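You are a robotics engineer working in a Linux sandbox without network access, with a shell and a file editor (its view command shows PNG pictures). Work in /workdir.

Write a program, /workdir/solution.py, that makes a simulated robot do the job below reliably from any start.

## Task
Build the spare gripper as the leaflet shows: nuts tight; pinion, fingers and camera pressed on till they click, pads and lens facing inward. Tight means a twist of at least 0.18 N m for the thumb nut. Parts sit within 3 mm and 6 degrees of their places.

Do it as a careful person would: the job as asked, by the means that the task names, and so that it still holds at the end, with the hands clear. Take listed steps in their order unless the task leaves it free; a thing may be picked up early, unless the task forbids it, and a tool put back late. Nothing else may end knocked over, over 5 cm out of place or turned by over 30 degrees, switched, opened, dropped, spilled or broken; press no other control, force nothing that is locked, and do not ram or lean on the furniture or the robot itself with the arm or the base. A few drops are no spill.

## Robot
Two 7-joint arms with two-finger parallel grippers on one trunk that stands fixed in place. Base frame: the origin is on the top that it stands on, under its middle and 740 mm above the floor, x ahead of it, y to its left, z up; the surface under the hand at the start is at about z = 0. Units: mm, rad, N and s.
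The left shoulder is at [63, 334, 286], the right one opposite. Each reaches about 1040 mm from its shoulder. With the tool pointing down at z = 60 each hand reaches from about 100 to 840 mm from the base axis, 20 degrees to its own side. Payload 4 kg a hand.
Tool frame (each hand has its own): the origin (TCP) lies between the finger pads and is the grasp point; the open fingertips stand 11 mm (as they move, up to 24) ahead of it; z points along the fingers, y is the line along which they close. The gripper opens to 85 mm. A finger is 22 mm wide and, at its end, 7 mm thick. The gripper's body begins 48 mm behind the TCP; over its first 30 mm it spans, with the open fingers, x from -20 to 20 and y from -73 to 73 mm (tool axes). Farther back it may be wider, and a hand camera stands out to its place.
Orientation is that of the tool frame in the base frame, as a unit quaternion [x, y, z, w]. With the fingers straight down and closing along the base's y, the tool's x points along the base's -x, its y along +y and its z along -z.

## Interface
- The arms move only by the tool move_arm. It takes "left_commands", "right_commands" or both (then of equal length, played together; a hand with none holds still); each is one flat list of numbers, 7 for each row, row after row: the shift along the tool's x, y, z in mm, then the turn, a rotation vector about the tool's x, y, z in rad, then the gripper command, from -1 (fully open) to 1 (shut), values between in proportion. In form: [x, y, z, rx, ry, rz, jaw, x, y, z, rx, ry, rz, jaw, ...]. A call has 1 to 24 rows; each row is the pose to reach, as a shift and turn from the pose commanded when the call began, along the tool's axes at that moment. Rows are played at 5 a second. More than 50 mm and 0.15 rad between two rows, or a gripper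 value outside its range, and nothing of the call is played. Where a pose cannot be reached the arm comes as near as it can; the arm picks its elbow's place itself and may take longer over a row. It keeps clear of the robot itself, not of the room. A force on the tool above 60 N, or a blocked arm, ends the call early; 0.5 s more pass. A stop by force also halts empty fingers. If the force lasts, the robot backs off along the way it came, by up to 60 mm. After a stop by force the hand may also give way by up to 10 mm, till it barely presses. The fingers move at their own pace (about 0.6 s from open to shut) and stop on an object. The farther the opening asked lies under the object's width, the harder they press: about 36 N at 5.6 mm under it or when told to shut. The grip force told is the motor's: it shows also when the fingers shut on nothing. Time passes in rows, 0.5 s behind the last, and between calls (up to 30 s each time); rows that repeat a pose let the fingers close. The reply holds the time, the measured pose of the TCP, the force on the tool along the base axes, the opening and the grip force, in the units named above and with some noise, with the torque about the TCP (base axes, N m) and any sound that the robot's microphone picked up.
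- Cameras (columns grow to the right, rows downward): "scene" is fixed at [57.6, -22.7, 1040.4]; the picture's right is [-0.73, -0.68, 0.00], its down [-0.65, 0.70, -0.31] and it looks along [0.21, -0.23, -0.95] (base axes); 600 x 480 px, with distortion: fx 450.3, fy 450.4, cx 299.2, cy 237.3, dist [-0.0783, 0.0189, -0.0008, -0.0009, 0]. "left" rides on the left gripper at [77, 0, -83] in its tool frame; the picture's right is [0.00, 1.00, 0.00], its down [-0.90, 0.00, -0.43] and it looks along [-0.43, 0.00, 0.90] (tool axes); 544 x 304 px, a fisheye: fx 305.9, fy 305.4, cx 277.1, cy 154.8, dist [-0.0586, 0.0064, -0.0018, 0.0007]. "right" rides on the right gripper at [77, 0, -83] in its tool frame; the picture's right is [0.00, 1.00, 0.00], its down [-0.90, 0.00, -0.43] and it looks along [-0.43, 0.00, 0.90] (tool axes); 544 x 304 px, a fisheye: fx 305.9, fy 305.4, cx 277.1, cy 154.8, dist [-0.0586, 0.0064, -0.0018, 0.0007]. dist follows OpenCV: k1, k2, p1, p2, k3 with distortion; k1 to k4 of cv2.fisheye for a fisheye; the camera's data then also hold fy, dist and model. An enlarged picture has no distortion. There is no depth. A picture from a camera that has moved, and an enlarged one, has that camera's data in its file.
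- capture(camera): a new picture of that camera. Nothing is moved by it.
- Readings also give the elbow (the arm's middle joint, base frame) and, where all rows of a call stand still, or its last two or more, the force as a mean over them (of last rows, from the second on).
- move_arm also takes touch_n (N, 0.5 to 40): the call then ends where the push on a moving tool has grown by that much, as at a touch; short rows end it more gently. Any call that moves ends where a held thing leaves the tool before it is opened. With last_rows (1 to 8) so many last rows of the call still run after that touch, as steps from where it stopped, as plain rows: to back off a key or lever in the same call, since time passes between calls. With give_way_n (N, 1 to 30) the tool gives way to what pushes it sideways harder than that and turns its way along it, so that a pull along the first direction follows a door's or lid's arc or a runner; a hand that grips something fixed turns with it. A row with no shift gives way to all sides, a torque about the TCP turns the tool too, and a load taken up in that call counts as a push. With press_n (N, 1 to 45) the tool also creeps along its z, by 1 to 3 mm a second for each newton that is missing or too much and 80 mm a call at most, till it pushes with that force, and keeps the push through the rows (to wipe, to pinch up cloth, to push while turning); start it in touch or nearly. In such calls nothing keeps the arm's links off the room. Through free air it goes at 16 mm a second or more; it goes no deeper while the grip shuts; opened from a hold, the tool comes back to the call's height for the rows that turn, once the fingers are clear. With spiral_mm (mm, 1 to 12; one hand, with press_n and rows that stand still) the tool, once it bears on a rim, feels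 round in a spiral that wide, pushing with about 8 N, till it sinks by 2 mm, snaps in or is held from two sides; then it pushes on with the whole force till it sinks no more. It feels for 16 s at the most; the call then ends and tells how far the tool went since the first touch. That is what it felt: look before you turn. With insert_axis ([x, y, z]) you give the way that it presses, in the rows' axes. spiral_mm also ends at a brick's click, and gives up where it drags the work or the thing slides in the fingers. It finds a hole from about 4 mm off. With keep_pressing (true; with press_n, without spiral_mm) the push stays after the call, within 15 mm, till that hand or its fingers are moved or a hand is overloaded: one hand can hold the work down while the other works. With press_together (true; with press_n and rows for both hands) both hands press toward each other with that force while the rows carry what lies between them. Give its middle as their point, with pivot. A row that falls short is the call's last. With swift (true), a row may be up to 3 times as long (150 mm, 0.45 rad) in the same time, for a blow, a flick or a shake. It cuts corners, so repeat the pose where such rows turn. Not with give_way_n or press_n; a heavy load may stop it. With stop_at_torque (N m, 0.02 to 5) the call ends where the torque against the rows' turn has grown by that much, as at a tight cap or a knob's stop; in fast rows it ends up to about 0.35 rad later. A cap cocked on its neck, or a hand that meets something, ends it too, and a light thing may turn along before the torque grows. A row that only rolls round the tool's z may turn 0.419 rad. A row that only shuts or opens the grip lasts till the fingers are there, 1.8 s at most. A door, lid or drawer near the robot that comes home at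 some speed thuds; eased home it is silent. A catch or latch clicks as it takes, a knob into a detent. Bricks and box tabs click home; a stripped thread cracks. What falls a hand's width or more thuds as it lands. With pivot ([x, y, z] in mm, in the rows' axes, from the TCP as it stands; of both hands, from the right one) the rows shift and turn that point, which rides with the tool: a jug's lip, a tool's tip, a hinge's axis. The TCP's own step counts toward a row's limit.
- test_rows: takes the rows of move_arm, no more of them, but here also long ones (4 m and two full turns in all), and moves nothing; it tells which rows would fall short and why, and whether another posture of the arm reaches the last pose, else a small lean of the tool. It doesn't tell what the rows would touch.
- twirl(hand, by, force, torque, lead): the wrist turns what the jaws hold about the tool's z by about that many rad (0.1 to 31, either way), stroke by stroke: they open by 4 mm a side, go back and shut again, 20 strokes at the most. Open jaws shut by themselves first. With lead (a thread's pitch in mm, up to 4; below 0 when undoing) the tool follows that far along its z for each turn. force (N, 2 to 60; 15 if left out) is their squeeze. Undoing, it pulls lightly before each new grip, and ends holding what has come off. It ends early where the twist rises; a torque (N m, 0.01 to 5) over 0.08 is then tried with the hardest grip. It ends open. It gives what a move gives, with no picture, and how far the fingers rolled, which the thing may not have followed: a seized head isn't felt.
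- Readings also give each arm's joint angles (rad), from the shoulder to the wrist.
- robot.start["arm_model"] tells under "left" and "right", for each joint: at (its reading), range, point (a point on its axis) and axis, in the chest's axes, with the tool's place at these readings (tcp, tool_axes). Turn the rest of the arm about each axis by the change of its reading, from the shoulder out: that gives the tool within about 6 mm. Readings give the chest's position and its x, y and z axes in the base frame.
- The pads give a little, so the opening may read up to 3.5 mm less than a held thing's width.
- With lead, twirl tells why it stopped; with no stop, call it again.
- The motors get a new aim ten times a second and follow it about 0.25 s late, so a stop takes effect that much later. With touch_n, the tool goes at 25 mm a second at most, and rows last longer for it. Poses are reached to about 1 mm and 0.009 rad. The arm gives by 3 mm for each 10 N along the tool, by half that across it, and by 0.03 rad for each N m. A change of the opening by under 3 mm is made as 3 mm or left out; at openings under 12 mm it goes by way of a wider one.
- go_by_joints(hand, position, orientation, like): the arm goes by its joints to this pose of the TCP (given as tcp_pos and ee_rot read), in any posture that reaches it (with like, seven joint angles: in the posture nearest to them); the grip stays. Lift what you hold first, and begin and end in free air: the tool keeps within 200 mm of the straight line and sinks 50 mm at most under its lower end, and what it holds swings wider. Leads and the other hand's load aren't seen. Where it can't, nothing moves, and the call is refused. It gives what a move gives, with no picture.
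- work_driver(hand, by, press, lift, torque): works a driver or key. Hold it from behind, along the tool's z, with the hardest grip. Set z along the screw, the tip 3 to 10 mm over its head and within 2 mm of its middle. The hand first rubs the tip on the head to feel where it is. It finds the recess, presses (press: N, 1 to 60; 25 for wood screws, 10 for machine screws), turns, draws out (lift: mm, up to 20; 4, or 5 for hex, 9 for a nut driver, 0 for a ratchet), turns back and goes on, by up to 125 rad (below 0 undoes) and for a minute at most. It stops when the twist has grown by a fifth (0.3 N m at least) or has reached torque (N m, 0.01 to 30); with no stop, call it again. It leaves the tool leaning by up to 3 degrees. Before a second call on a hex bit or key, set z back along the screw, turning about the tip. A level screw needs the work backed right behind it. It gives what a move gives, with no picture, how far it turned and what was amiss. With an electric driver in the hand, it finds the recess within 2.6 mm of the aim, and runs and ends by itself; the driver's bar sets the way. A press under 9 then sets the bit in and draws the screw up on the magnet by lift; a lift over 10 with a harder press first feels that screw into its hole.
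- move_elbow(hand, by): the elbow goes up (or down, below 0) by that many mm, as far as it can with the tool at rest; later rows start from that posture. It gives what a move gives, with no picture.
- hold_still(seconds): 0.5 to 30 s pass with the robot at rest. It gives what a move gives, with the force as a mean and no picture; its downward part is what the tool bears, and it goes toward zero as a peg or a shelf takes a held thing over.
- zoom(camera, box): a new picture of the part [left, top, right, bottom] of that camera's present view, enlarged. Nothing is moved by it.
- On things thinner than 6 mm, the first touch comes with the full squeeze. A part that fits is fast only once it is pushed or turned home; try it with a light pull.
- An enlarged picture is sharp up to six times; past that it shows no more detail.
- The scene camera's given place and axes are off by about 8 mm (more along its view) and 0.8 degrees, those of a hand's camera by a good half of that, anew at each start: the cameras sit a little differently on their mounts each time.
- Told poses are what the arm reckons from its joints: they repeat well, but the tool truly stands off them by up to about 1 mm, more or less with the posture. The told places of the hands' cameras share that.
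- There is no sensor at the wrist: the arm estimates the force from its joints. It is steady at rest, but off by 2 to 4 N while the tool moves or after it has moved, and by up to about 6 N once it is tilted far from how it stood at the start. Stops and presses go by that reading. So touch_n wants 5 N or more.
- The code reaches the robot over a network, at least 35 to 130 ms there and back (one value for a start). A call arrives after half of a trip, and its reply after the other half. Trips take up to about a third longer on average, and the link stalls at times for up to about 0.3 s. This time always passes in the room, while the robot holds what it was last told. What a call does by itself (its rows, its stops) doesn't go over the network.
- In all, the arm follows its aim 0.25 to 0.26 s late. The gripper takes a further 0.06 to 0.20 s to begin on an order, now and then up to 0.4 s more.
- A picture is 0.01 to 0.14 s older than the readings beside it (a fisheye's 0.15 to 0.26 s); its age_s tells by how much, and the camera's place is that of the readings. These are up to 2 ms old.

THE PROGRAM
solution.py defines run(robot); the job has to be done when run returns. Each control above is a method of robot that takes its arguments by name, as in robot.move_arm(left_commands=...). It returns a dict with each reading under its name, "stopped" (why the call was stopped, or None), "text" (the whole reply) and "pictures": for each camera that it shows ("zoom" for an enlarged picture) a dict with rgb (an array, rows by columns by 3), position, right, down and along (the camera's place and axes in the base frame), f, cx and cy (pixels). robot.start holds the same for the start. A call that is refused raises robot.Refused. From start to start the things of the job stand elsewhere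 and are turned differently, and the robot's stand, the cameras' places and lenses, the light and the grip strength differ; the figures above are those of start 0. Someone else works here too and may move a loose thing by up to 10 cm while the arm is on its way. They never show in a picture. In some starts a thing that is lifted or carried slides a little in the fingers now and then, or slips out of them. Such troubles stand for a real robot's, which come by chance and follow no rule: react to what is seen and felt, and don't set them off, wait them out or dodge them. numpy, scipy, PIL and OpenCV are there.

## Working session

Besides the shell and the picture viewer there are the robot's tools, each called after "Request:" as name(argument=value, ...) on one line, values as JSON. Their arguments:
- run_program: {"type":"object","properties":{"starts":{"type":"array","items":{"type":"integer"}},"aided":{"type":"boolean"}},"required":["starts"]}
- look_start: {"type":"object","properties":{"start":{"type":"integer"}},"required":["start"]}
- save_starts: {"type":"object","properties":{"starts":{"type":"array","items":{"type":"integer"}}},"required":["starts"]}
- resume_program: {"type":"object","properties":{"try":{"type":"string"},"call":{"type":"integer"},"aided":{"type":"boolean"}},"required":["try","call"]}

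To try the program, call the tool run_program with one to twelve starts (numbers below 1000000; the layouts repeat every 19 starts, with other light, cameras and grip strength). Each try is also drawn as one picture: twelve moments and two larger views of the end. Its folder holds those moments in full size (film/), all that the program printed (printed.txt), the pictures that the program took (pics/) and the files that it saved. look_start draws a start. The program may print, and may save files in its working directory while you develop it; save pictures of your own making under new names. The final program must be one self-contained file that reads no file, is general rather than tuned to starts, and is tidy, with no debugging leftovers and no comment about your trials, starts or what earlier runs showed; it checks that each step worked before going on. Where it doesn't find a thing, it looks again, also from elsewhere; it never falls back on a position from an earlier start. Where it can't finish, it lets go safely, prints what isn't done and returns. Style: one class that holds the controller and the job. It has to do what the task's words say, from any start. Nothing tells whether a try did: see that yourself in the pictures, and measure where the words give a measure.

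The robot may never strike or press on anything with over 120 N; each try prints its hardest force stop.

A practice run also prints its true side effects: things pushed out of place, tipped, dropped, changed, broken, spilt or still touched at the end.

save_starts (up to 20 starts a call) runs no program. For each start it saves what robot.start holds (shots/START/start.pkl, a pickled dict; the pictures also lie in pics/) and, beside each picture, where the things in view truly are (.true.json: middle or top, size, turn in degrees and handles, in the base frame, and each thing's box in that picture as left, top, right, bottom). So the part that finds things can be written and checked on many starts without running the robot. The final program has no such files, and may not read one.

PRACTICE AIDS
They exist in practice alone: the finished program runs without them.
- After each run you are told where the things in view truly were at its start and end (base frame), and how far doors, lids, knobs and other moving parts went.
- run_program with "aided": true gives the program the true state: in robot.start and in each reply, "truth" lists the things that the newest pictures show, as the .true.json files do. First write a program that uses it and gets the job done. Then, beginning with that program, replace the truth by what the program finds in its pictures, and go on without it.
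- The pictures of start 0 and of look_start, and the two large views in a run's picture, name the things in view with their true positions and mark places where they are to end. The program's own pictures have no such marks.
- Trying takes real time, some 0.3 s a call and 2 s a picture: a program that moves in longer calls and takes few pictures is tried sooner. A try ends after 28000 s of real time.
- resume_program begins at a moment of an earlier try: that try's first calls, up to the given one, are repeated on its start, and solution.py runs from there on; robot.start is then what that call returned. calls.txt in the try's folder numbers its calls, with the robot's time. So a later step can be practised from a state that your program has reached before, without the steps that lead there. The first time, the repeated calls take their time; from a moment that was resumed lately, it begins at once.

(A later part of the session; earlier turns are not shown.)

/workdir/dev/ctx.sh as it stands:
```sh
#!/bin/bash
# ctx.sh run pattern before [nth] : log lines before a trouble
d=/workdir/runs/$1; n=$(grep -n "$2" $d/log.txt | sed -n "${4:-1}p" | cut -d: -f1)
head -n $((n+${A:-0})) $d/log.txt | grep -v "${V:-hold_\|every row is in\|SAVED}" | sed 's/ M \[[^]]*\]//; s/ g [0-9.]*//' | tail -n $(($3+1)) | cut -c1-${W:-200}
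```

```bash
cd /workdir; A=14 dev/ctx.sh 031_start107 "TROUBLE getting" 14 | sed 's/ F \[[^]]*\]//' | cut -c1-210; A=14 dev/ctx.sh 031_start113 "TROUBLE first finger" 14 | cut -c1-170; grep -l "blocked" runs/*/log.txt; sed -n 34,66p src/ef_look.py
```

```text
STOPPED 40 go_by_joints stopped (left hand): the arm was blocked (forearm on something outside); the commanded pose is now the measured one
SWING left [0.38, -0.738, -1.37, 1.073, -0.007, 1.401, -0.616] [0.223, -1.015, -0.797, 1.136, -0.525, 1.554, -0.057] [1.569, 0.262, -0.037, 1.948, 0.565, 1.133, -0.897]
SWING left [0.38, -0.738, -1.37, 1.073, -0.007, 1.401, -0.616] [0.141, -1.187, -0.097, 1.438, -0.589, 1.875, 1.01] [1.569, 0.262, -0.037, 1.948, 0.565, 1.133, -0.897]
TROUBLE getting ready: the left arm was stopped on its way: stopped (left hand): the arm was blocked (forearm on something outside); the commanded pose is now the measured one
  #42 79.90 move_ l  [-527.95   36.15  581.14] lean 60 w 85.00  the left forearm leant on something, up to 6 N | hardest press of base, trunk or arm so far: 54 N | stops so far: 1
  #43 81.10 move_ l  [-533.86   35.24  605.04] lean 60 w 85.00  the left forearm leant on something, up to 6 N | hardest press of base, trunk or arm so far: 54 N | stops so far: 1
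  #44 82.30 move_ l  [-538.96   33.72  629.23] lean 60 w 84.70  hardest press of base, trunk or arm so far: 54 N | stops so far: 1
  #45 86.40 go_by r  [ 124.87 -269.41  386.  ] lean 24 w 85.00 [ 1.02 -0.07  0.6   1.75  0.47  1.44 -0.7 ] hardest press of base, trunk or arm so far: 54 N | stops so far: 1
  #46 88.70 go_by r  [-118.84 -565.62  419.7 ] lean 0 w 85.00 [ 0.41 -0.4   1.18  1.56  0.37  1.74 -0.5 ] hardest press of base, trunk or arm so far: 54 N | stops so far: 1
route 4 cpu 3.60
  #47 93.70 go_by l  [-591.55  -16.42  566.7 ] lean 45 w 84.70 [ 0.27 -0.5  -1.62  1.02 -0.18  1.35 -0.53] hardest press of base, trunk or arm so far: 54 N | stops so far: 1
  #48 96.90 go_by l  [-534.15  415.9   405.1 ] lean 25 w 85.00 [ 0.42  0.13 -2.48  1.73 -0.35  1.48 -1.25] hardest press of base, trunk or arm so far: 54 N | stops so far: 1
  #49 101.40 go_by l  [-246.13  169.63  386.5 ] lean 35 w 85.00 [ 0.19  0.13 -1.07  1.71 -0.29  1.81 -1.17] hardest press of base, trunk or arm so far: 54 N | stops so far: 1
  #50 105.70 go_by l  [-101.09 -107.91  348.2 ] lean 29 w 84.70 [ 1.62  0.53 -0.02  1.13  0.5   1.62 -0.65] hardest press of base, trunk or arm so far: 54 N | stops so far: 1
  #53 110.50 go_by l  [ 44.23 143.38 288.41] lean 29 w 84.70 [ 1.09  0.37  0.01  1.58  0.36  1.55 -1.2 ] hardest press of base, trunk or arm so far: 54 N | stops so far: 1
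  #538 go_by_joints was refused: it found no way there; nothing moved
  #539 961.90 go_by l  [343.3  141.68 130.64] lean 46 F [-0.5, 1.0, -2.5] w 22.10 [ 0.9   0.83  0.08  1.52  0.82 -0.02 -0.31] 
  #540 965.50 go_by l  [369.48  11.61  96.32] lean 60 F [1.1, -0.5, -0.4] w 22.10 [ 0.75  1.1  -0.03  1.28  1.44 -0.67 -0.9 ] 
load 97 True share 0.76 [0.   0.01 0.02 0.03 0.11 0.09] TRUE [ 0.6 -0.1 -1.8] tilt 0
  #545 968.40 move_ l  [368.87   9.95  29.52] lean 60 F [1.5, -0.4, -1.2] w 22.10  
  #546 969.60 move_ l {'touch_n': 6} [369.86   9.52  29.32] lean 60 F [1.7, 0.2, 0.1] w 22.10  stopped in row 3 (left hand): TOUCH
left [ 0.85 -0.44  7.65]
TROUBLE first finger: the spot for setting down is not free
  #548 972.60 move_ l  [368.42   9.84  96.22] lean 60 F [-1.5, 0.4, -2.4] w 22.10  
  #549 973.90 go_by l  [348.73  89.97  95.57] lean 60 F [1.0, 0.6, -3.3] w 22.10 [ 0.63  1.07  0.    1.36  1.49 -0.77 -0.86] 
load 98 True share 0.74 [ 5.12  0.03 14.91  0.45  0.6   0.21] TRUE [ 0.8 -1.2 -4.1] tilt 0
  #554 977.50 move_ l  [338.51 100.9   33.36] lean 59 F [1.1, -0.5, -0.4] w 22.10  
  #555 978.90 move_ l {'touch_n': 6} [338.94 100.76  29.66] lean 60 F [0.4, -0.9, 0.8] w 22.10  stopped in row 3 (left hand): TOUCH
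left [ 0.73 -0.08  4.58]
TROUBLE first finger: the spot for setting down is not free
runs/031_start107/log.txt
    def find_kit(self):
        """Finds the housing and the leaflet, at first from high above all that stands on the bench."""
        views = [make_view(picture) for picture in self.robot.start["pictures"].values()]
        close, everywhere = [], box(-1200, 600, -400, 600, 0, 265)
        for _ in range(5):
            self.lay_out(find_bench(views + close), everywhere, 45)
            self.choose_rests()
            self.go_look(apply(self.site, HOUSING.corners), 430, close, (self.housing,))
            self.settle()
            close.append(self.shoot())
            fit = find_housing(close[-1], self.site, self.blinds(self.housing))
            if fit.share > 0.68:
                break
        else:
            raise RuntimeError("the housing was not found")
        self.lay_out(fit.T, box(-360, 380, 210, 560, 0, 270))
        views = []
        for _ in range(3):
            self.go_look(apply(self.site, slab(-150, 150, 250, 330, 0)), 430, views)
            self.settle()
            views.append(self.shoot())
            leaflet = find_leaflet(close + views, self.site)
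            if leaflet.share > 0.62 and leaflet.length > 900:
                self.bounds.pop()
                self.fixed.append(Record(form=ROUND_LEAFLET, T=leaflet.T))
                break
        views = self.inspect(apply(self.site, HOUSING.corners), 300, (self.housing,))
        fit = self.refine(self.housing, self.site, views, [3, 3, 2, 0.1, 0.1, 2], (4, 3, 2, 1, 0.6))
        self.site = self.housing.T = fit.T
        self.choose_rests()

    def lay_flat(self, view, without=()):
        """Masks all known things in a picture and takes the table's tone from the rest; gives its top view."""
```

View /workdir/runs/031_start107/film.png

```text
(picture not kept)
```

```bash
cd /workdir; dev/ctx.sh 031_start107 "STOPPED 40" 24; ls runs | tail -15; wc -l src/*.py
```

```text
===== getting ready 0.00
  #1 1.40 move_ l  [460.   12.1 366.1] lean 0 F [0.1, -0.2, -0.1] w 24.80  
  #4 3.50 move_ l  [460.   12.1 366. ] lean 0 F [0.1, -0.2, -0.1] w 54.90  
  #7 5.90 move_ l  [460.1  12.1 366. ] lean 0 F [0.1, -0.2, -0.1] w 84.70  
calib [  1.49   0.96 -11.47  -0.35   0.3    0.16]
  #11 9.70 move_ r  [ 501.7 -370.   297.1] lean 0 F [0.0, 0.0, -0.1] w 24.50  
  #14 12.10 move_ r  [ 501.7 -370.   297. ] lean 0 F [0.1, 0.1, -0.2] w 55.60  
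  #17 14.40 move_ r  [ 501.7 -370.   297. ] lean 0 F [0.0, 0.1, -0.1] w 85.00  
calib [-0.22  3.15 -4.2   0.23  0.52  0.55]
  #21 24.70 go_by l  [-113.9   162.69  450.5 ] lean 27 F [-0.5, -0.4, 0.2] w 84.70 [ 2.   -0.1   0.33  1.6   0.47  1.85  0.51] 
  #22 26.60 go_by l  [-303.15  205.37  390.2 ] lean 20 F [-0.4, 0.3, 1.1] w 84.70 [ 2.13 -0.09 -0.11  1.74  0.17  1.8   0.84] 
  #23 29.80 go_by l  [-490.32  219.02  420.2 ] lean 0 F [-0.5, -0.1, 2.0] w 84.70 [ 2.4  -0.02 -0.2   1.52 -0.    1.65  0.01] 
  #24 34.70 go_by r  [  41.67 -188.66  375.1 ] lean 34 F [2.9, -0.2, -1.7] w 85.00 [ 0.38 -0.38  0.48  2.06 -0.4   1.2  -1.18] 
  #25 36.80 go_by r  [ -29.3  -142.71  347.8 ] lean 30 F [1.8, -0.6, 0.1] w 85.00 [ 0.31 -0.6  -0.01  2.22 -0.23  1.05 -0.74] 
  #28 41.80 go_by r  [ 42.72 143.02 288.01] lean 30 F [1.1, -1.4, 0.5] w 85.00 [ 0.83  0.14 -0.1   1.92 -0.26  0.61 -0.7 ] 
  #31 46.00 go_by r  [ 36.07 -13.85 253.7 ] lean 0 F [0.2, -0.3, 0.6] w 85.00 [ 0.84  0.17  0.05  1.86 -0.02  1.12 -1.3 ] 
  #34 49.90 go_by r  [-73.36  63.08 234.9 ] lean 30 F [1.5, -0.8, 0.1] w 85.00 [ 1.57  0.26 -0.04  1.95  0.56  1.13 -0.9 ] 
fit 1 housing share 0.82 len 5345 change [-0.72 -0.77 -0.17 -0.02  0.02 -0.35]
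route 5 cpu 5.66
  #37 62.30 go_by l  [-554.81  206.88  407.69] lean 25 F [1.5, -0.4, 1.5] w 84.70 [ 0.73 -0.22 -1.31  1.65 -0.64  1.42 -0.37] 
  #38 70.10 go_by l  [-675.47  133.88  557.53] lean 22 F [-0.7, -0.9, 0.8] w 84.70 [-0.1  -0.53 -1.74  0.64 -0.9   1.92 -2.82] 
  #39 75.80 go_by l  [-784.98   68.65  544.18] lean 58 F [1.0, -5.5, 0.2] w 84.70 [ 0.3  -0.84 -1.5   0.83 -0.46  1.23 -1.12] 
  #40 78.00 go_by l  [-527.65   35.85  580.94] lean 60 F [-1.7, -5.4, 0.3] w 85.00 [ 0.38 -0.74 -1.37  1.07 -0.01  1.4  -0.62] the left forearm leant on something, up to 59 N | hardest press of base, 
STOPPED 40 go_by_joints stopped (left hand): the arm was blocked (forearm on something outside); the commanded pose is now the measured one
030_start97
030_start98
030_start99
031_start107
031_start108
031_start109
031_start110
031_start111
031_start112
031_start113
031_start114
031_start115
031_start116
031_start117
031_start118
   161 src/a_geom.py
   198 src/b_models.py
   237 src/c_vision.py
   231 src/cc_find.py
   102 src/d_arm.py
   514 src/e_job.py
   159 src/ef_look.py
   392 src/f_work.py
  1994 total
```

```bash
cd /workdir; cat src/d_arm.py; grep -n "MAST\|PEDESTAL\|FLOORS\|WALLS\|FITTINGS" src/*.py
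```

```text
# ---------------------------------------------------------------- arm kinematics

# Balls that cover an arm: (link, height over the shoulder with the arm straight up, radius), then the hand's.
ARM_BALLS = [(2, h, 50) for h in (150, 220, 290, 355)] + [(3, 421, 62)] + [(4, h, 48) for h in (490, 555, 620, 680)]
ARM_BALLS += [(5, 735, 54), (6, 790, 48)]
HAND_BALLS = [(0, 0, -215, 47), (0, 0, -165, 44), (0, 0, -120, 42), (0, 0, -75, 42), (-44, 0, -99, 28),
              (80, 0, -98, 28), (0, 0, 6, 21)]
HAND_BALLS += [(x, s * y, z, r) for s in (1, -1) for x, y, z, r in
               ((58, 25, -151, 33), (0, 46, -72, 30), (0, 50, -38, 26), (0, 46, -4, 19), (0, 22, 6, 21))]
SWIVELS = np.radians([0, -12, 12, -25, 25, -40, 40, -58, 58])
JOINT_MARGIN = np.array([0.12, 0.1, 0.12, 0.035, 0.12, 0.07, 0.14])


def make_arm(model, chest):
    """An arm's joints as they lie when it stands straight up."""
    points, axes, T = [], [], chest
    for point, axis, reading in zip(model["point"], model["axis"], model["at"]):
        points.append(apply(T, point))
        axes.append(unit(T[:3, :3] @ axis))
        T = T @ shift(*point) @ turn(axis, -np.degrees(reading)) @ shift(*-np.array(point))
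    points, axes = np.array(points), np.array(axes)
    tool = T @ pose(model["tcp"], Rotation.from_matrix(np.array(model["tool_axes"]).T).as_matrix())
    spins = np.array([np.cross(np.eye(3), axis) for axis in axes])
    heights = points[:, 2]
    balls = [(link, [*points[link, :2], heights[1] + height], r) for link, height, r in ARM_BALLS]
    balls += [(6, apply(tool, ball[:3]), ball[3]) for ball in HAND_BALLS]
    return Record(points=points, spins=spins, signs=np.sign(axes.sum(1)), limits=np.array(model["range"]),
                  tool=shift(*-points[6]) @ tool, shoulder=np.r_[points[0, :2], heights[1]],
                  upper=heights[3] - heights[1], fore=heights[5] - heights[3], hand=tool[2, 3] - heights[5],
                  links=np.array([b[0] for b in balls]), radii=np.array([b[2] for b in balls], float),
                  balls=np.array([b[1] - points[b[0]] for b in balls]))


def link_poses(arm, q):
    """The poses of the seven links for rows of joint angles."""
    sin, cos = np.sin(q)[..., None, None], np.cos(q)[..., None, None]
    T = np.tile(np.eye(4), (len(q), 7, 1, 1))
    T[..., :3, :3] += sin * arm.spins + (1 - cos) * (arm.spins @ arm.spins)
    T[..., :3, 3] = np.diff(arm.points, axis=0, prepend=np.zeros((1, 3)))
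    for i in range(1, 7):
        T[:, i] = T[:, i - 1] @ T[:, i]
    return T


def tool_poses(arm, q):
    return link_poses(arm, q)[:, 6] @ arm.tool


def ball_centres(arm, q):
    T = link_poses(arm, q)[:, arm.links]
    return (T[..., :3, :3] @ arm.balls[..., None])[..., 0] + T[..., :3, 3]


def three_angles(R, sign):
    """Turns about z, y and z that make up the rotations; sign is that of the middle one."""
    return np.c_[np.arctan2(sign * R[:, 1, 2], sign * R[:, 0, 2]), sign * np.arccos(np.clip(R[:, 2, 2], -1, 1)),
                 np.arctan2(sign * R[:, 2, 1], -sign * R[:, 2, 0])]


def postures(arm, T):
    """Rows of joint angles that reach a tool pose: each place of the elbow, each way of shoulder and wrist."""
    swivel, shoulder, wrist = np.array(list(itertools.product(SWIVELS, (1, -1), (1, -1)))).T
    reach = np.tile(T[:3, 3] - arm.hand * T[:3, 2] - arm.shoulder, (len(swivel), 1))
    if not 200 < np.linalg.norm(reach[0]) < arm.upper + arm.fore:
        return np.zeros((0, 7))
    for _ in range(3):
        far, along = np.linalg.norm(reach, axis=1, keepdims=True), unit(reach)
        up = unit(Z - along[:, 2:] * along)
        out = np.cos(swivel)[:, None] * up + np.sin(swivel)[:, None] * np.cross(along, up)
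        cos = np.clip((arm.upper ** 2 + far ** 2 - arm.fore ** 2) / (2 * arm.upper * far), -1, 0.9999)
        upper = cos * along + np.sqrt(1 - cos ** 2) * out
        fore, hinge = unit(reach - arm.upper * upper), np.cross(out, along)
        frames = [np.stack([np.cross(hinge, link), hinge, link], 2) for link in (upper, fore)]
        left_over = frames[1].transpose(0, 2, 1) @ T[:3, :3] @ arm.tool[:3, :3].T
        q = arm.signs * np.c_[three_angles(frames[0], shoulder), np.arccos(np.clip((upper * fore).sum(1), -1, 1)),
                              three_angles(left_over, wrist)]
        miss = T[:3, 3] - tool_poses(arm, q)[:, :3, 3]
        reach = reach + miss
    return q[(leeway(arm, q) > 0).all(1) & (np.linalg.norm(miss, axis=1) < 4) & (q[:, 3] > 0.3)]


def leeway(arm, q):
    """How far each joint may still turn."""
    return np.minimum(q - arm.limits[:, 0], arm.limits[:, 1] - q) - JOINT_MARGIN


def strain(arm, q):
    """How awkward postures are: near a joint's end, with the elbow aside, or with the wrist straight or turned over."""
    links = link_poses(arm, q)
    near_end = np.maximum(1 - leeway(arm, q) / (4 * JOINT_MARGIN), 0) ** 2
    return (1.5 * near_end.sum(1) + 2 * np.abs(links[:, 3, 2, 1]) + 0.25 * np.abs(q[:, [2, 4]]).sum(1)
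            + 4 * np.maximum(0.5 - np.abs(q[:, 5]), 0) + 3 * np.maximum(0.7 - q[:, 3], 0))


def chain(start, rings):
    """Through how many of the sets of postures an arm can go on from a posture in small steps."""
    for count, q in enumerate(rings):
        change = np.abs(q - start).max(1)
        if not len(q) or change.min() > 0.75:
            return count
        start = q[change.argmin()]
    return len(rings)
src/b_models.py:154:FLOORS = [shape([(c, "bench")]) for c in (box(*TABLE, -60, 0), box(*MAT, 0, MAT_TOP), box(*NEXT_MAT, 0, MAT_TOP))]
src/b_models.py:155:WALLS = [shape([(c, "wall")]) for c in (box(-1200, 760, 550, 750, 0, 1500), box(560, 760, -900, 750, 0, 1500))]
src/b_models.py:157:FITTINGS = [shape([(c, "bench")]) for c in (
src/b_models.py:190:MAST = [shape([(c, "robot") for c in solids]) for solids in (
src/b_models.py:193:PEDESTAL = shape([(disc(50, 0, 215, sides=12), "robot"), (disc(64, 215, 340, sides=12), "robot")])
src/e_job.py:78:        self.stand = [Record(form=form, T=np.eye(4)) for form in MAST]
src/e_job.py:79:        self.stand += [Record(form=PEDESTAL, T=shift(*arm.shoulder[:2])) for arm in self.arms.values()]
src/ef_look.py:29:        self.floors = [Record(form=form, T=frame) for form in FLOORS]
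src/ef_look.py:30:        self.bounds = [Record(form=form, T=frame @ shift(-doubt, -doubt)) for form in WALLS]
src/ef_look.py:32:        self.fixed = [self.housing] + [Record(form=form, T=frame) for form in FITTINGS + [RAILS]]
```

```bash
cd /workdir; sed -n 145,198p src/b_models.py; sed -n 55,330p src/e_job.py
```

```text
         step("first nut", NUT, shift(STUD_X, 0, 77), 5, 2.8, thread=6),
         step("second nut", NUT, shift(-STUD_X, 0, 77), 5, 2.8, thread=6),
         step("first finger", FINGER, shift(z=16), 16, 9, "first rack", (5.5, 0, 67.6)),
         step("second finger", FINGER, shift(z=16), 16, 9, "second rack", (5.5, 0, 67.6)),
         step("bracket", BRACKET, shift(0, SOCKET_Y, 22), 20, 11),
         step("camera", CAMERA, shift(z=65), 10, 5, "bracket", (0, 0, 30))]

# The bench round the housing, as (x0, x1, y0, y1): its top, the kit's mat and the mat of the kit next to it.
TABLE, MAT, NEXT_MAT = (-1200, 565, -337, 563), (-290, 290, -87, 133), (-950, -330, -85, 133)
FLOORS = [shape([(c, "bench")]) for c in (box(*TABLE, -60, 0), box(*MAT, 0, MAT_TOP), box(*NEXT_MAT, 0, MAT_TOP))]
WALLS = [shape([(c, "wall")]) for c in (box(-1200, 760, 550, 750, 0, 1500), box(560, 760, -900, 750, 0, 1500))]
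RAILS = shape([(box(x, x + 10, 73, 127, MAT_TOP, 17.5), "bench") for x in (135, 235)])
FITTINGS = [shape([(c, "bench")]) for c in (
    box(222, 258, 7.5, 33.5, MAT_TOP, 24), box(-377, -347, -79, 128, 0, 24), box(-367, -358, -73, 123, 0, 151),
    box(-950, -377, -85, 133, 0, 45), box(-835, -405, 350, 560, 0, 270))]
LEAFLET = shape([(np.array(slab(-210, 210, -97, 97, 0) + slab(-210, 210, 36, 42, 266)), "paper")])
ROUND_LEAFLET = shape([(np.array(slab(-218, 218, -102, 105, 0) + slab(-218, 218, 31, 50, 272)), "paper")])


# ---------------------------------------------------------------- the robot's shape

def tip(width):
    """How far the fingertips stand ahead of the TCP at an opening."""
    return np.sqrt(57.15 ** 2 - (width / 2 - 5.5) ** 2) - 32.8


def pad_solids(width):
    rim = [(s * x, z + tip(width)) for x, z in ((11, -37.5), (11, -3), (10.1, -0.9), (8, 0)) for s in (1, -1)]
    return [(np.array([[x, width / 2 + y, z] for y in sides for x, z in rim]), paint)
            for sides, paint in (((0, 1.55), "dark"), ((1.55, 6.6), "steel"))]


@lru_cache(maxsize=None)
def hand_shape(width):
    """The hand in the tool's frame, at an opening."""
    y, z, out = width / 2, tip(width), 63 + width / 8.5
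    links = slab(-14, 14, y + 2, y + 18, z - 38) + slab(-14, 14, y + 2, y + 31, z - 44)
    links += slab(-19, 19, 10, out, -65) + slab(-19, 19, 10, out, -88)
    return shape(doubled(pad_solids(width) + [(box(-7.5, 7.5, y + 6, y + 13.5, z - 40, z - 6), "dark"),
                                              (np.array(links), "dark")])
                 + [(c, "dark") for c in (box(-20, 20, -40, 40, -100, -46), disc(40, -230, -85, sides=10),
                                          box(-56, -32, -18, 18, -118, -80), box(30, 97, -15, 15, -140, -78),
                                          box(35, 80, -46, 46, -165, -138))])


MAST = [shape([(c, "robot") for c in solids]) for solids in (
    [disc(52, 0, 48), box(-34, 34, -34, 34, 47, 89), box(-82, 73, -27, 27, 88, 108), disc(35, 88, 120, x=-82)],
    [np.r_[lathe([(20, 100)], sides=8), lathe([(20, 980)], x=-218, sides=8)]], [box(-260, 120, -70, 70, 960, 1150)])]
PEDESTAL = shape([(disc(50, 0, 215, sides=12), "robot"), (disc(64, 215, 340, sides=12), "robot")])
LIMB = shape([(lathe([(30, -58), (62, -24), (62, 24), (30, 58)], sides=8), "robot")])
CAMERA_TURN = Rotation.from_euler("xyz", (-25.5, 0, 90), degrees=True).as_matrix()
CAMERA_PLACE = pose((77, 0, -82.5), CAMERA_TURN)


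TIGHT_TORQUE = 0.35
ATTEMPTS = 8
FAIR_SHARE = 0.64
LOOSE = 3.0
TAKE_SPREAD, SPREAD = 12, 7
LIFT = 20.0
TAKE_WEIGHT, PUT_WEIGHT, PUT_WEIGHTS, REGRIP_COST = 0.02, 0.045, {"nut": 0.08, "pinion": 0.06}, 2.5
LOOKS = ((0, 0), (-25, 0), (20, 0), (-50, 0), (-10, 28), (-10, -28))


class GripperBuilder:
    """Controls both arms and builds the gripper. A step that goes wrong raises RuntimeError and is tried anew."""

    def __init__(self, robot):
        self.robot = robot
        self.now = dict(robot.start)
        chest = pose(self.now["chest position"], np.array(self.now["chest axes"]).T)
        self.arms = {hand: make_arm(self.now["arm_model"][hand], chest) for hand in HANDS}
        self.aim = {hand: self.tool(hand) for hand in HANDS}
        self.opening = dict.fromkeys(HANDS, OPEN)
        self.lenses = {hand: make_view(self.now["pictures"][hand]) for hand in HANDS}
        self.mount = dict.fromkeys(HANDS, CAMERA_PLACE)
        self.table = {hand: bluest(self.lenses[hand]) for hand in HANDS}
        self.stand = [Record(form=form, T=np.eye(4)) for form in MAST]
        self.stand += [Record(form=PEDESTAL, T=shift(*arm.shoulder[:2])) for arm in self.arms.values()]
        self.floors = []
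        self.bounds = []
        self.fixed = []
        self.parts = []
        self.housing = None
        self.site = None
        self.rest = {}
        self.hand = "right"
        self.load = None
        self.way = None
        self.lost_at = np.zeros(3)
        self.placed = {}
        self.begun = None
        self.misfits = 0
        self.failed = []
        self.shunned = []
        self.clicked = False
        self.troubled = False
        self.chance = np.random.default_rng(0)

    # ------------------------------------------------------------ readings and plain moves

    def call(self, control, **arguments):
        try:
            reply = getattr(self.robot, control)(**arguments)
        except self.robot.Refused as refusal:
            raise RuntimeError(f"{control} was refused: {refusal}") from None
        self.now.update(reply)
        for sound in re.findall(r"snap|click|pop", "".join(re.findall(r"heard:.*", reply["text"]))):
            self.clicked = sound != "pop"
        return reply

    def tool(self, hand=None):
        hand = hand or self.hand
        return pose(self.now[hand + "_tcp_pos"], Rotation.from_quat(self.now[hand + "_ee_rot"]).as_matrix())

    def joints(self, hand=None):
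        return np.array(self.now[(hand or self.hand) + "_joint angles"])

    def width(self):
        return self.now[self.hand + "_width"]

    def rows(self, poses):
        """The rows that lead the working hand through poses."""
        back, jaw = inverse(self.aim[self.hand]), 1 - 2 * self.opening[self.hand] / OPEN
        return {self.hand + "_commands": [float(v) for T in poses for v in (*twist_of(back @ T), jaw)]}

    def play(self, poses, **options):
        """Plays poses as one call; tells whether the hand came to the last one."""
        reply = self.call("move_arm", **self.rows(poses), **options)
        far, turned = gap(self.tool(), poses[-1])
        followed = not reply["stopped"] and "press_n" not in options and far < 6 and turned < 8
        self.aim[self.hand] = poses[-1] if followed else self.tool()
        return followed and far < 2.5 and turned < 1.5

    def line(self, goals, step):
        """Poses along straight lines to a goal, or through several."""
        poses = [self.aim[self.hand]]
        for goal in np.reshape(goals, (-1, 4, 4)):
            start = poses[-1]
            whole = twist_of(inverse(start) @ goal)
            count = int(max(np.linalg.norm(whole[:3]) / step, np.linalg.norm(whole[3:]) / 0.12)) + 1
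            poses += [start @ twist(whole * k / count) for k in range(1, count + 1)]
        return poses[1:]

    def glide(self, goals, step=25.0, **options):
        """Moves the tool straight to a pose, or through several; tells whether it came there."""
        poses = self.line(goals, step)
        return all(self.play(poses[k:k + 24], **options) for k in range(0, len(poses), 24))

    def set_jaws(self, opening):
        self.opening[self.hand] = float(np.clip(opening, 0, OPEN))
        self.call("move_arm", **self.rows([self.aim[self.hand]]))

    # ------------------------------------------------------------ keeping clear

    def things(self, *without):
        """All that stands on the bench, as far as it is known."""
        skipped = without + ((self.load.part,) if self.load else ())
        return [thing for thing in self.bounds + self.fixed + self.parts if not among(thing, skipped)]

    def room(self, hand, q, things, load=None, whole=True):
        """For rows of joint angles, the narrowest gap round the arm; only with `whole` is the hand held off things."""
        arm, other = self.arms[hand], OTHER[hand]
        things = things + [LOW_THINGS] if whole else things
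        centres, radii = ball_centres(arm, q), arm.radii
        if load:
            carried = apply(inverse(load.grip), load.part.kind.balls)
            T = tool_poses(arm, q)
            centres = np.concatenate([centres, carried @ T[:, :3, :3].transpose(0, 2, 1) + T[:, None, :3, 3]], 1)
            radii = np.r_[radii, np.full(len(carried), load.part.kind.ball_radius)]
        gaps, end = np.full(centres.shape[:2], 80.0), None if whole else len(ARM_BALLS)
        for group, part in ((things + self.stand[:-2], slice(0, end)), (self.stand[-2:], slice(3, end))):
            for thing in group:
                room = clearance(thing.form, thing.T, centres[:, part], 110) - radii[part]
                gaps[:, part] = np.minimum(gaps[:, part], room)
        others = ball_centres(self.arms[other], self.rest.get(other, self.joints(other))[None])[0]
        between = np.linalg.norm(centres[:, :, None] - others, axis=3) - radii[:, None] - arm.radii - 15
        own = np.linalg.norm(centres[:, 9:, None] - centres[:, None, :2], axis=3) - radii[9:, None] - radii[:2]
        return np.minimum(gaps.min(1), np.minimum(between.min((1, 2)), own.min((1, 2))))

    def route(self, hand, goal):
        """Postures through which an arm goes to a goal on straight lines of its joints.

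        A part is carried low and well inside the bench's rim; that space widens only while no way is found in it.
        """
        arm, start, things = self.arms[hand], self.joints(hand), self.things()
        load = self.load if hand == self.hand else None
        ends, slack = np.array([start, goal]), 20.0
        at_ends = self.room(hand, ends, things, load) - 2

        def over_bench(q):
            return apply(inverse(self.site), tool_poses(arm, q)[:, :3, 3])

        def astray(q):
            space, spots = np.r_[CARRYING_SPACE, over_bench(ends)], over_bench(q)
            return (np.maximum(space.min(0) - spots, spots - space.max(0)).max(1) > slack) & bool(load)

        def advance(a, b):
            q = np.linspace(a, b, 3 + int(np.abs(b - a) @ [18, 18, 14, 14, 9, 9, 3]))
            need = np.minimum((at_ends + 45 * np.abs(q[:, None] - ends)[..., :6].max(2)).min(1), MARGIN)
            need[astray(q)] = np.inf
            for k in range(0, len(q), 20):
                blocked = np.flatnonzero(self.room(hand, q[k:k + 20], things, load) <= need[k:k + 20])
                if len(blocked):
                    return q[int(0.7 * (k + blocked[0]))]
            return b

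        def shortened(path):
            onward = next(k for k in range(len(path) - 1, 0, -1) if k == 1 or advance(path[0], path[k]) is path[k])
            return [path[onward]] + (shortened(path[onward:]) if onward < len(path) - 1 else [])

        if advance(start, goal) is goal:
            return [goal]
        trees = [[start]], [[goal]]
        for spread in (0.2, 0.35, 0.5) + (0.8, 0.4, 1.2) * 30:
            shares = np.clip(self.chance.uniform(-0.2, 1.2, (1000, 1)), 0, 1)
            vias = start + (goal - start) * shares + spread * self.chance.normal(size=(1000, 7))
            tools = tool_poses(arm, vias)
            vias = vias[(leeway(arm, vias) > 0).all(1) & (vias[:, 3] > 0.4) & ~astray(vias)
                        & (tools[:, 2, 2] < 0) & (tools[:, 2, 3] < 620)][:100]
            vias = vias[self.room(hand, vias, things, load) > 2 * MARGIN] if len(vias) else vias
            for via in sorted(vias, key=lambda v: np.linalg.norm(v - start) + np.linalg.norm(v - goal))[:20]:
                for tree in trees:
                    path = min(tree, key=lambda p: np.abs(p[-1] - via) @ [3, 3, 2, 2, 1, 1, 0.4] + 0.3 * len(p))
                    tree.append(path + [advance(path[-1], via)])
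                there, back = (tree[-1] for tree in trees)
                if advance(there[-1], back[-1]) is back[-1]:
                    return shortened(there + back[::-1])
            slack *= 1.06
        raise RuntimeError(f"no free way for the {hand} arm")

    def swing(self, hand, goal, T=None):
        """Turns an arm's joints to a posture, in pieces where the tool would stray far from the straight line."""
        start, arm = self.joints(hand), self.arms[hand]
        poses = tool_poses(arm, np.linspace(start, goal, 13))
        track, T = poses[:, :3, 3], poses[-1] if T is None else T
        stray = np.linalg.norm(track - np.linspace(track[0], track[-1], 13), axis=1).max()
        if stray < 130 and track[:, 2].min() > track[[0, -1], 2].min() - 30:
            try:
                reply = self.call("go_by_joints", hand=hand, position=T[:3, 3].tolist(), like=goal.tolist(),
                                  orientation=Rotation.from_matrix(T[:3, :3]).as_quat().tolist())
            except RuntimeError:
                if np.abs(goal - start).max() > 0.45:
                    reply = None
                elif self.glide(T):
                    return
                else:
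                    raise
            if reply:
                arrived = not reply["stopped"] and gap(self.tool(hand), T)[0] < 3
                self.aim[hand] = T if arrived else self.tool(hand)
                if not arrived:
                    raise RuntimeError(f"the {hand} arm was stopped on its way: {reply['stopped']}")
                return
        self.swing(hand, (start + goal) / 2)
        self.swing(hand, goal, T)

    def travel(self, hand, goal, T=None):
        """Takes an arm to a posture round all that is known, after the other arm has gone to its rest."""
        other = OTHER[hand]
        if other in self.rest and np.abs(self.joints(other) - self.rest[other]).max() > 0.3:
            rests, self.rest = self.rest, {}
            try:
                self.travel(other, rests[other])
            finally:
                self.rest = rests
        self.hand, self.way = hand, None
        self.shunned.append(goal)
        for via in self.route(hand, goal)[:-1]:
            self.swing(hand, via)
        self.swing(hand, goal, T)
        self.shunned.pop()

    def effort(self, hand, q):
        """What it costs to take an arm to each of these postures."""
        turning = np.abs(q - self.joints(hand)) * [1, 1, 1, 1, 1, 1, 0.5]
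        shunned = sum(5 * (np.abs(q - other).max(1) < 0.7) for other in self.shunned)
        return strain(self.arms[hand], q) + 0.4 * turning.max(1) + 1.5 * (hand != self.hand) + shunned

    def choose_rests(self):
        """Picks a posture for each idle arm, high and turned away from the work."""
        rests = {}
        for hand, arm in self.arms.items():
            spots = [shift(*arm.shoulder[:2], 420) @ turn(Z, azimuth) @ shift(x=reach) @ OVER
                     for azimuth in range(-150, 151, 15) for reach in (210, 300)]
            q = np.concatenate([postures(arm, T) for T in spots])
            centres = ball_centres(arm, q)[..., :2]
            off_work = np.linalg.norm(centres - self.housing.T[:2, 3], axis=2)[:, 4:].min(1)
            off_other = np.linalg.norm(centres - self.arms[OTHER[hand]].shoulder[:2], axis=2).min(1)
            cost = strain(arm, q) - np.minimum(off_work, 520) / 80 - np.minimum(off_other, 620) / 80
            rests[hand] = q[np.where(self.room(hand, q, self.things()) > 40, cost, np.inf).argmin()]
        self.rest = rests

    # ------------------------------------------------------------ pictures

    def shoot(self, points=None, border=6.0):
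        """A picture of the working hand's camera, enlarged round points if they are given."""
        hand, lens = self.hand, self.lenses[self.hand]
        if points is None:
            picture = self.call("capture", camera=hand)["pictures"][hand]
        else:
            lens.T = self.tool() @ self.mount[hand]
            pixels = np.clip(project(lens, points), 0, lens.size)
            half = np.clip(np.ptp(pixels, axis=0).max() / 2 + border, 46, lens.size[1] / 2)
            centre = np.clip((pixels.min(0) + pixels.max(0)) / 2, half, lens.size - half)
            corners = np.r_[centre - half, centre + half].round().tolist()
            picture = self.call("zoom", camera=hand, box=corners)["pictures"]["zoom"]
        view = make_view(picture)
        view.tool = pose(self.tool()[:3, 3], view.told[:3, :3] @ CAMERA_TURN.T)
        view.T = view.tool @ self.mount[hand]
        view.hand, view.width, view.joints = hand, self.width(), {h: self.joints(h) for h in HANDS}
        view.blinds = [(hand_shape(round(self.width())), view.tool)]
        return view

    def sight_pads(self):
        """Pictures of the hand's own pads at several openings, each with the pad's pose in the tool's frame."""
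        sights = []
        for opening, groups in ((25, [(0, 1)]), (55, [(0, 1)]), (OPEN, [(0,), (1,)])):
            self.set_jaws(opening)
            self.settle()
            pad = shape(pad_solids(self.width()))
            for group in groups:
                sides = [(np.eye(4), HALF)[k] for k in group]
                tips = [apply(side, pad.corners[pad.corners[:, 2] > 0]) for side in sides]
                view = self.shoot(apply(self.tool(), np.concatenate(tips)), 40)
                place = shift(y=view.width / 2, z=tip(view.width))
                sights += [Record(**{**vars(view), "blinds": [], "pad": side @ place}) for side in sides]
        return sights

    def calibrate(self, hand):
```

```bash
cd /workdir; cat dev/h.py; grep -n "#40" runs/031_start107/log.txt | head; grep -n -A12 "STOPPED 40" runs/031_start107/log.txt | cut -c1-400; ls runs/031_start107 | head -50
```

```text
# offline harness: python -i dev/h.py or exec
import os, sys, subprocess, glob, json
os.chdir('/tmp')
_s=''.join(open(f).read().rstrip('\n')+('\n\n' if 'e_job' in f or 'ef_' in f  else '\n\n\n') for f in sorted(glob.glob('/workdir/src/*.py')))
open('/tmp/_all.py','w').write(_s+open('/workdir/dev/devrun.py').read())
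exec(compile(open('/tmp/_all.py').read(),'/tmp/_all.py','exec'))
from PIL import Image
def fresh(b):
    b.stand = [Record(form=form, T=np.eye(4)) for form in MAST] + [Record(form=PEDESTAL, T=shift(*arm.shoulder[:2])) for arm in b.arms.values()]
    lf=[t for t in b.fixed if t.form.high[2]==272]; H=b.housing
    frame=b.fixed[1].T
    b.fixed=[H]+[Record(form=form, T=frame) for form in FITTINGS + [RAILS]]+lf
    b.floors=[Record(form=form, T=frame) for form in FLOORS]; b.way=getattr(b,'way',None)
    b.bounds=[Record(form=form, T=frame) for form in WALLS]+[t for t in b.bounds if t.form.high[2]==270]
    return b
def get(run, name=None):
    d='/workdir/runs/'+run
    if name is None: name=max(glob.glob(d+'/trouble*.pkl'), key=lambda f:int(f.split('trouble')[1][:-4]))
    else: name=d+'/'+name+'.pkl'
    b=GripperBuilder.__new__(GripperBuilder); vars(b).update(vars(restore(None,name))); return fresh(b)
def load_v(f):
    d=pickle.load(open(f,'rb')); v=Record(**d); v.name=f
    v.image=cv2.GaussianBlur(np.log(v.rgb.astype(np.float32)+12),(0,0),0.7); v.blinds=[(hand_shape(round(v.width)),v.tool)]; return v
def wire(view, items, sc=1, gam=.6, col=(0,255,0)):
    im=(255*(view.rgb/255.)**gam).astype('uint8')
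    if sc!=1: im=cv2.resize(im,None,fx=sc,fy=sc,interpolation=cv2.INTER_CUBIC)
    for form,T in items:
        m=outline(form,T,view,spacing=3)
        if len(m.points):
            for p in project(view,apply(T,m.points)):
                q=np.round((p+.5)*sc-.5).astype(int); im[q[1],q[0]]=col
    return im
def mont(ims,cols,out='/tmp/m.png'):
    h=max(i.shape[0] for i in ims); w=max(i.shape[1] for i in ims)
    W=np.zeros((h*((len(ims)+cols-1)//cols),w*cols,3),'uint8')
    for k,i in enumerate(ims): W[(k//cols)*h:(k//cols)*h+i.shape[0],(k%cols)*w:(k%cols)*w+i.shape[1]]=i
    Image.fromarray(W).save(out)
def topmap(b, centre=(0,0), half=480, px=480, extra=()):
    sc=px/2/half; im=np.full((px,px,3),255,'uint8'); Hi=inverse(b.site)
    def P(p): q=apply(Hi,p); return np.c_[(q[:,0]-centre[0])*sc+px/2,(centre[1]-q[:,1])*sc+px/2].astype(np.int32)
    for grp,col in ((b.floors,(200,200,200)),(b.bounds,(150,150,150)),(b.fixed,(0,0,0)),(b.stand[:2]+b.stand[3:],(255,0,0)),(b.parts,(0,0,255)),(extra,(0,160,0))):
        for t in grp:
            for c,_ in t.form.solids: cv2.polylines(im,[cv2.convexHull(P(apply(t.T,c)))],True,col,1)
            if hasattr(t,'kind'): cv2.putText(im,t.kind.name[:3],tuple(int(v) for v in P(t.T[None,:3,3])[0]),0,.35,(0,90,200),1)
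    return im
33:  #40 78.00 go_by l  [-527.65   35.85  580.94] lean 60 F [-1.7, -5.4, 0.3] M [0.47, 0.27, 0.55] w 85.00 g 0.00 [ 0.38 -0.74 -1.37  1.07 -0.01  1.4  -0.62] the left forearm leant on something, up to 59 N | hardest press of base, trunk or arm so far: 54 N | stops so far: 1 | stopped (left hand): the arm was blocked (forearm on something outside); the commanded pose is now the measured one
440:  #400 720.50 move_ r {'stop_at_torque': 0.35} [ 75.3    0.56 105.24] lean 0 F [-0.2, -0.2, -0.7] M [-0.2, -0.09, 0.06] w 25.20 g 42.20  hardest press of base, trunk or arm so far: 54 N | stops so far: 1 | stopped in row 3 (right hand): the torque grew by the amount asked; the commanded pose is now the measured one
441:  #401 721.50 move_ r  [ 75.3    0.56 105.24] lean 0 F [0.4, 0.4, -0.8] M [-0.15, 0.09, 0.08] w 31.80 g 0.00  hardest press of base, trunk or arm so far: 54 N | stops so far: 1
442:  #402 724.10 move_ r  [ 74.7    0.26 104.44] lean 0 F [1.7, -0.1, -0.4] M [0.12, 0.23, 0.09] w 31.80 g 0.00  hardest press of base, trunk or arm so far: 54 N | stops so far: 1
443:  #403 725.20 move_ r  [ 73.89  -0.14 158.84] lean 0 F [2.0, -0.1, -1.0] M [0.17, 0.26, 0.0] w 31.80 g 0.10  hardest press of base, trunk or arm so far: 54 N | stops so far: 1
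444:  #404 726.60 move_ r  [ 73.99  -0.04 158.44] lean 0 F [1.9, -0.1, -1.0] M [0.18, 0.24, -0.01] w 85.00 g 0.10  hardest press of base, trunk or arm so far: 54 N | stops so far: 1
445:  #405 729.00 go_by r  [ 92.88 -10.44 231.74] lean 0 F [0.4, 0.3, -1.1] M [0.06, 0.04, 0.08] w 85.00 g 0.00 [ 0.7   0.29 -0.    1.77 -0.    1.08 -1.22] hardest press of base, trunk or arm so far: 54 N | stops so far: 1
446:  #406 730.10 hold_ r {'seconds': 0.5} [ 92.78 -10.64 230.84] lean 0 F [0.5, 0.1, -1.0] M [0.04, 0.02, 0.09] w 85.00 g 0.00  hardest press of base, trunk or arm so far: 54 N | stops so far: 1
447:  #408 732.90 go_by r  [ 12.65  33.21 215.53] lean 30 F [1.7, -0.2, -1.1] M [0.01, 0.15, 0.04] w 85.00 g 0.20 [ 1.32  0.26 -0.04  2.04  0.66  0.96 -0.78] hardest press of base, trunk or arm so far: 54 N | stops so far: 1
448:  #409 734.00 hold_ r {'seconds': 0.5} [ 12.95  33.01 215.33] lean 30 F [1.8, -0.1, -1.2] M [0.02, 0.17, 0.04] w 85.00 g 0.00  hardest press of base, trunk or arm so far: 54 N | stops so far: 1
34:STOPPED 40 go_by_joints stopped (left hand): the arm was blocked (forearm on something outside); the commanded pose is now the measured one
35-SWING left [0.38, -0.738, -1.37, 1.073, -0.007, 1.401, -0.616] [0.223, -1.015, -0.797, 1.136, -0.525, 1.554, -0.057] [1.569, 0.262, -0.037, 1.948, 0.565, 1.133, -0.897]
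36-SWING left [0.38, -0.738, -1.37, 1.073, -0.007, 1.401, -0.616] [0.141, -1.187, -0.097, 1.438, -0.589, 1.875, 1.01] [1.569, 0.262, -0.037, 1.948, 0.565, 1.133, -0.897]
37-TROUBLE getting ready: the left arm was stopped on its way: stopped (left hand): the arm was blocked (forearm on something outside); the commanded pose is now the measured one
38-SAVED trouble40 call 40
39-  #41 79.10 hold_ l {'seconds': 0.5} [-527.95   36.15  581.14] lean 60 F [-2.0, -5.5, 0.1] M [0.46, 0.24, 0.55] w 85.00 g 0.10  the left forearm leant on something, up to 7 N | hardest press of base, trunk or arm so far: 54 N | stops so far: 1
40-  #42 79.90 move_ l  [-527.95   36.15  581.14] lean 60 F [-2.0, -5.6, 0.0] M [0.46, 0.23, 0.56] w 85.00 g 0.10  the left forearm leant on something, up to 6 N | hardest press of base, trunk or arm so far: 54 N | stops so far: 1
41-  #43 81.10 move_ l  [-533.86   35.24  605.04] lean 60 F [-2.2, -5.0, -0.5] M [0.34, 0.23, 0.27] w 85.00 g 0.10  the left forearm leant on something, up to 6 N | hardest press of base, trunk or arm so far: 54 N | stops so far: 1
42-  #44 82.30 move_ l  [-538.96   33.72  629.23] lean 60 F [-2.2, -5.7, -1.9] M [0.3, 0.13, 0.29] w 84.70 g 0.00  hardest press of base, trunk or arm so far: 54 N | stops so far: 1
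43-  #45 86.40 go_by r  [ 124.87 -269.41  386.  ] lean 24 F [1.0, 0.6, 0.5] M [-0.03, 0.08, 0.03] w 85.00 g 0.10 [ 1.02 -0.07  0.6   1.75  0.47  1.44 -0.7 ] hardest press of base, trunk or arm so far: 54 N | stops so far: 1
44-  #46 88.70 go_by r  [-118.84 -565.62  419.7 ] lean 0 F [2.0, 0.1, 0.2] M [0.09, 0.27, 0.08] w 85.00 g 0.00 [ 0.41 -0.4   1.18  1.56  0.37  1.74 -0.5 ] hardest press of base, trunk or arm so far: 54 N | stops so far: 1
45-route 4 cpu 3.60
46-  #47 93.70 go_by l  [-591.55  -16.42  566.7 ] lean 45 F [-1.5, -3.5, -0.6] M [0.52, 0.37, 0.16] w 84.70 g 0.00 [ 0.27 -0.5  -1.62  1.02 -0.18  1.35 -0.53] hardest press of base, trunk or arm so far: 54 N | stops so far: 1
bracket.pkl
calls.txt
camera.pkl
clearing_the_hands.pkl
cover.pkl
f001_0_housing.jpg
f001_0_housing.v
f001_1_housing.jpg
f001_1_housing.v
f002_0_housing.jpg
f002_0_housing.v
f002_1_housing.jpg
f002_1_housing.v
f003_wide.jpg
f003_wide.v
f004_0_ident.jpg
f004_0_ident.v
f005_0_ident.jpg
f005_0_ident.v
f006_0_ident.jpg
f006_0_ident.v
f007_0_ident.jpg
f007_0_ident.v
f008_wide.jpg
f008_wide.v
f009_0_ident.jpg
f009_0_ident.v
f010_0_ident.jpg
f010_0_ident.v
f011_0_ident.jpg
f011_0_ident.v
f012_0_ident.jpg
f012_0_ident.v
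f013_wide.jpg
f013_wide.v
f014_0_ident.jpg
f014_0_ident.v
f015_0_ident.jpg
f015_0_ident.v
f016_0_ident.jpg
f016_0_ident.v
f017_wide.jpg
f017_wide.v
f018_0_ident.jpg
f018_0_ident.v
f019_0_ident.jpg
f019_0_ident.v
f019_1_ident.jpg
f019_1_ident.v
f020_0_motor.jpg
```

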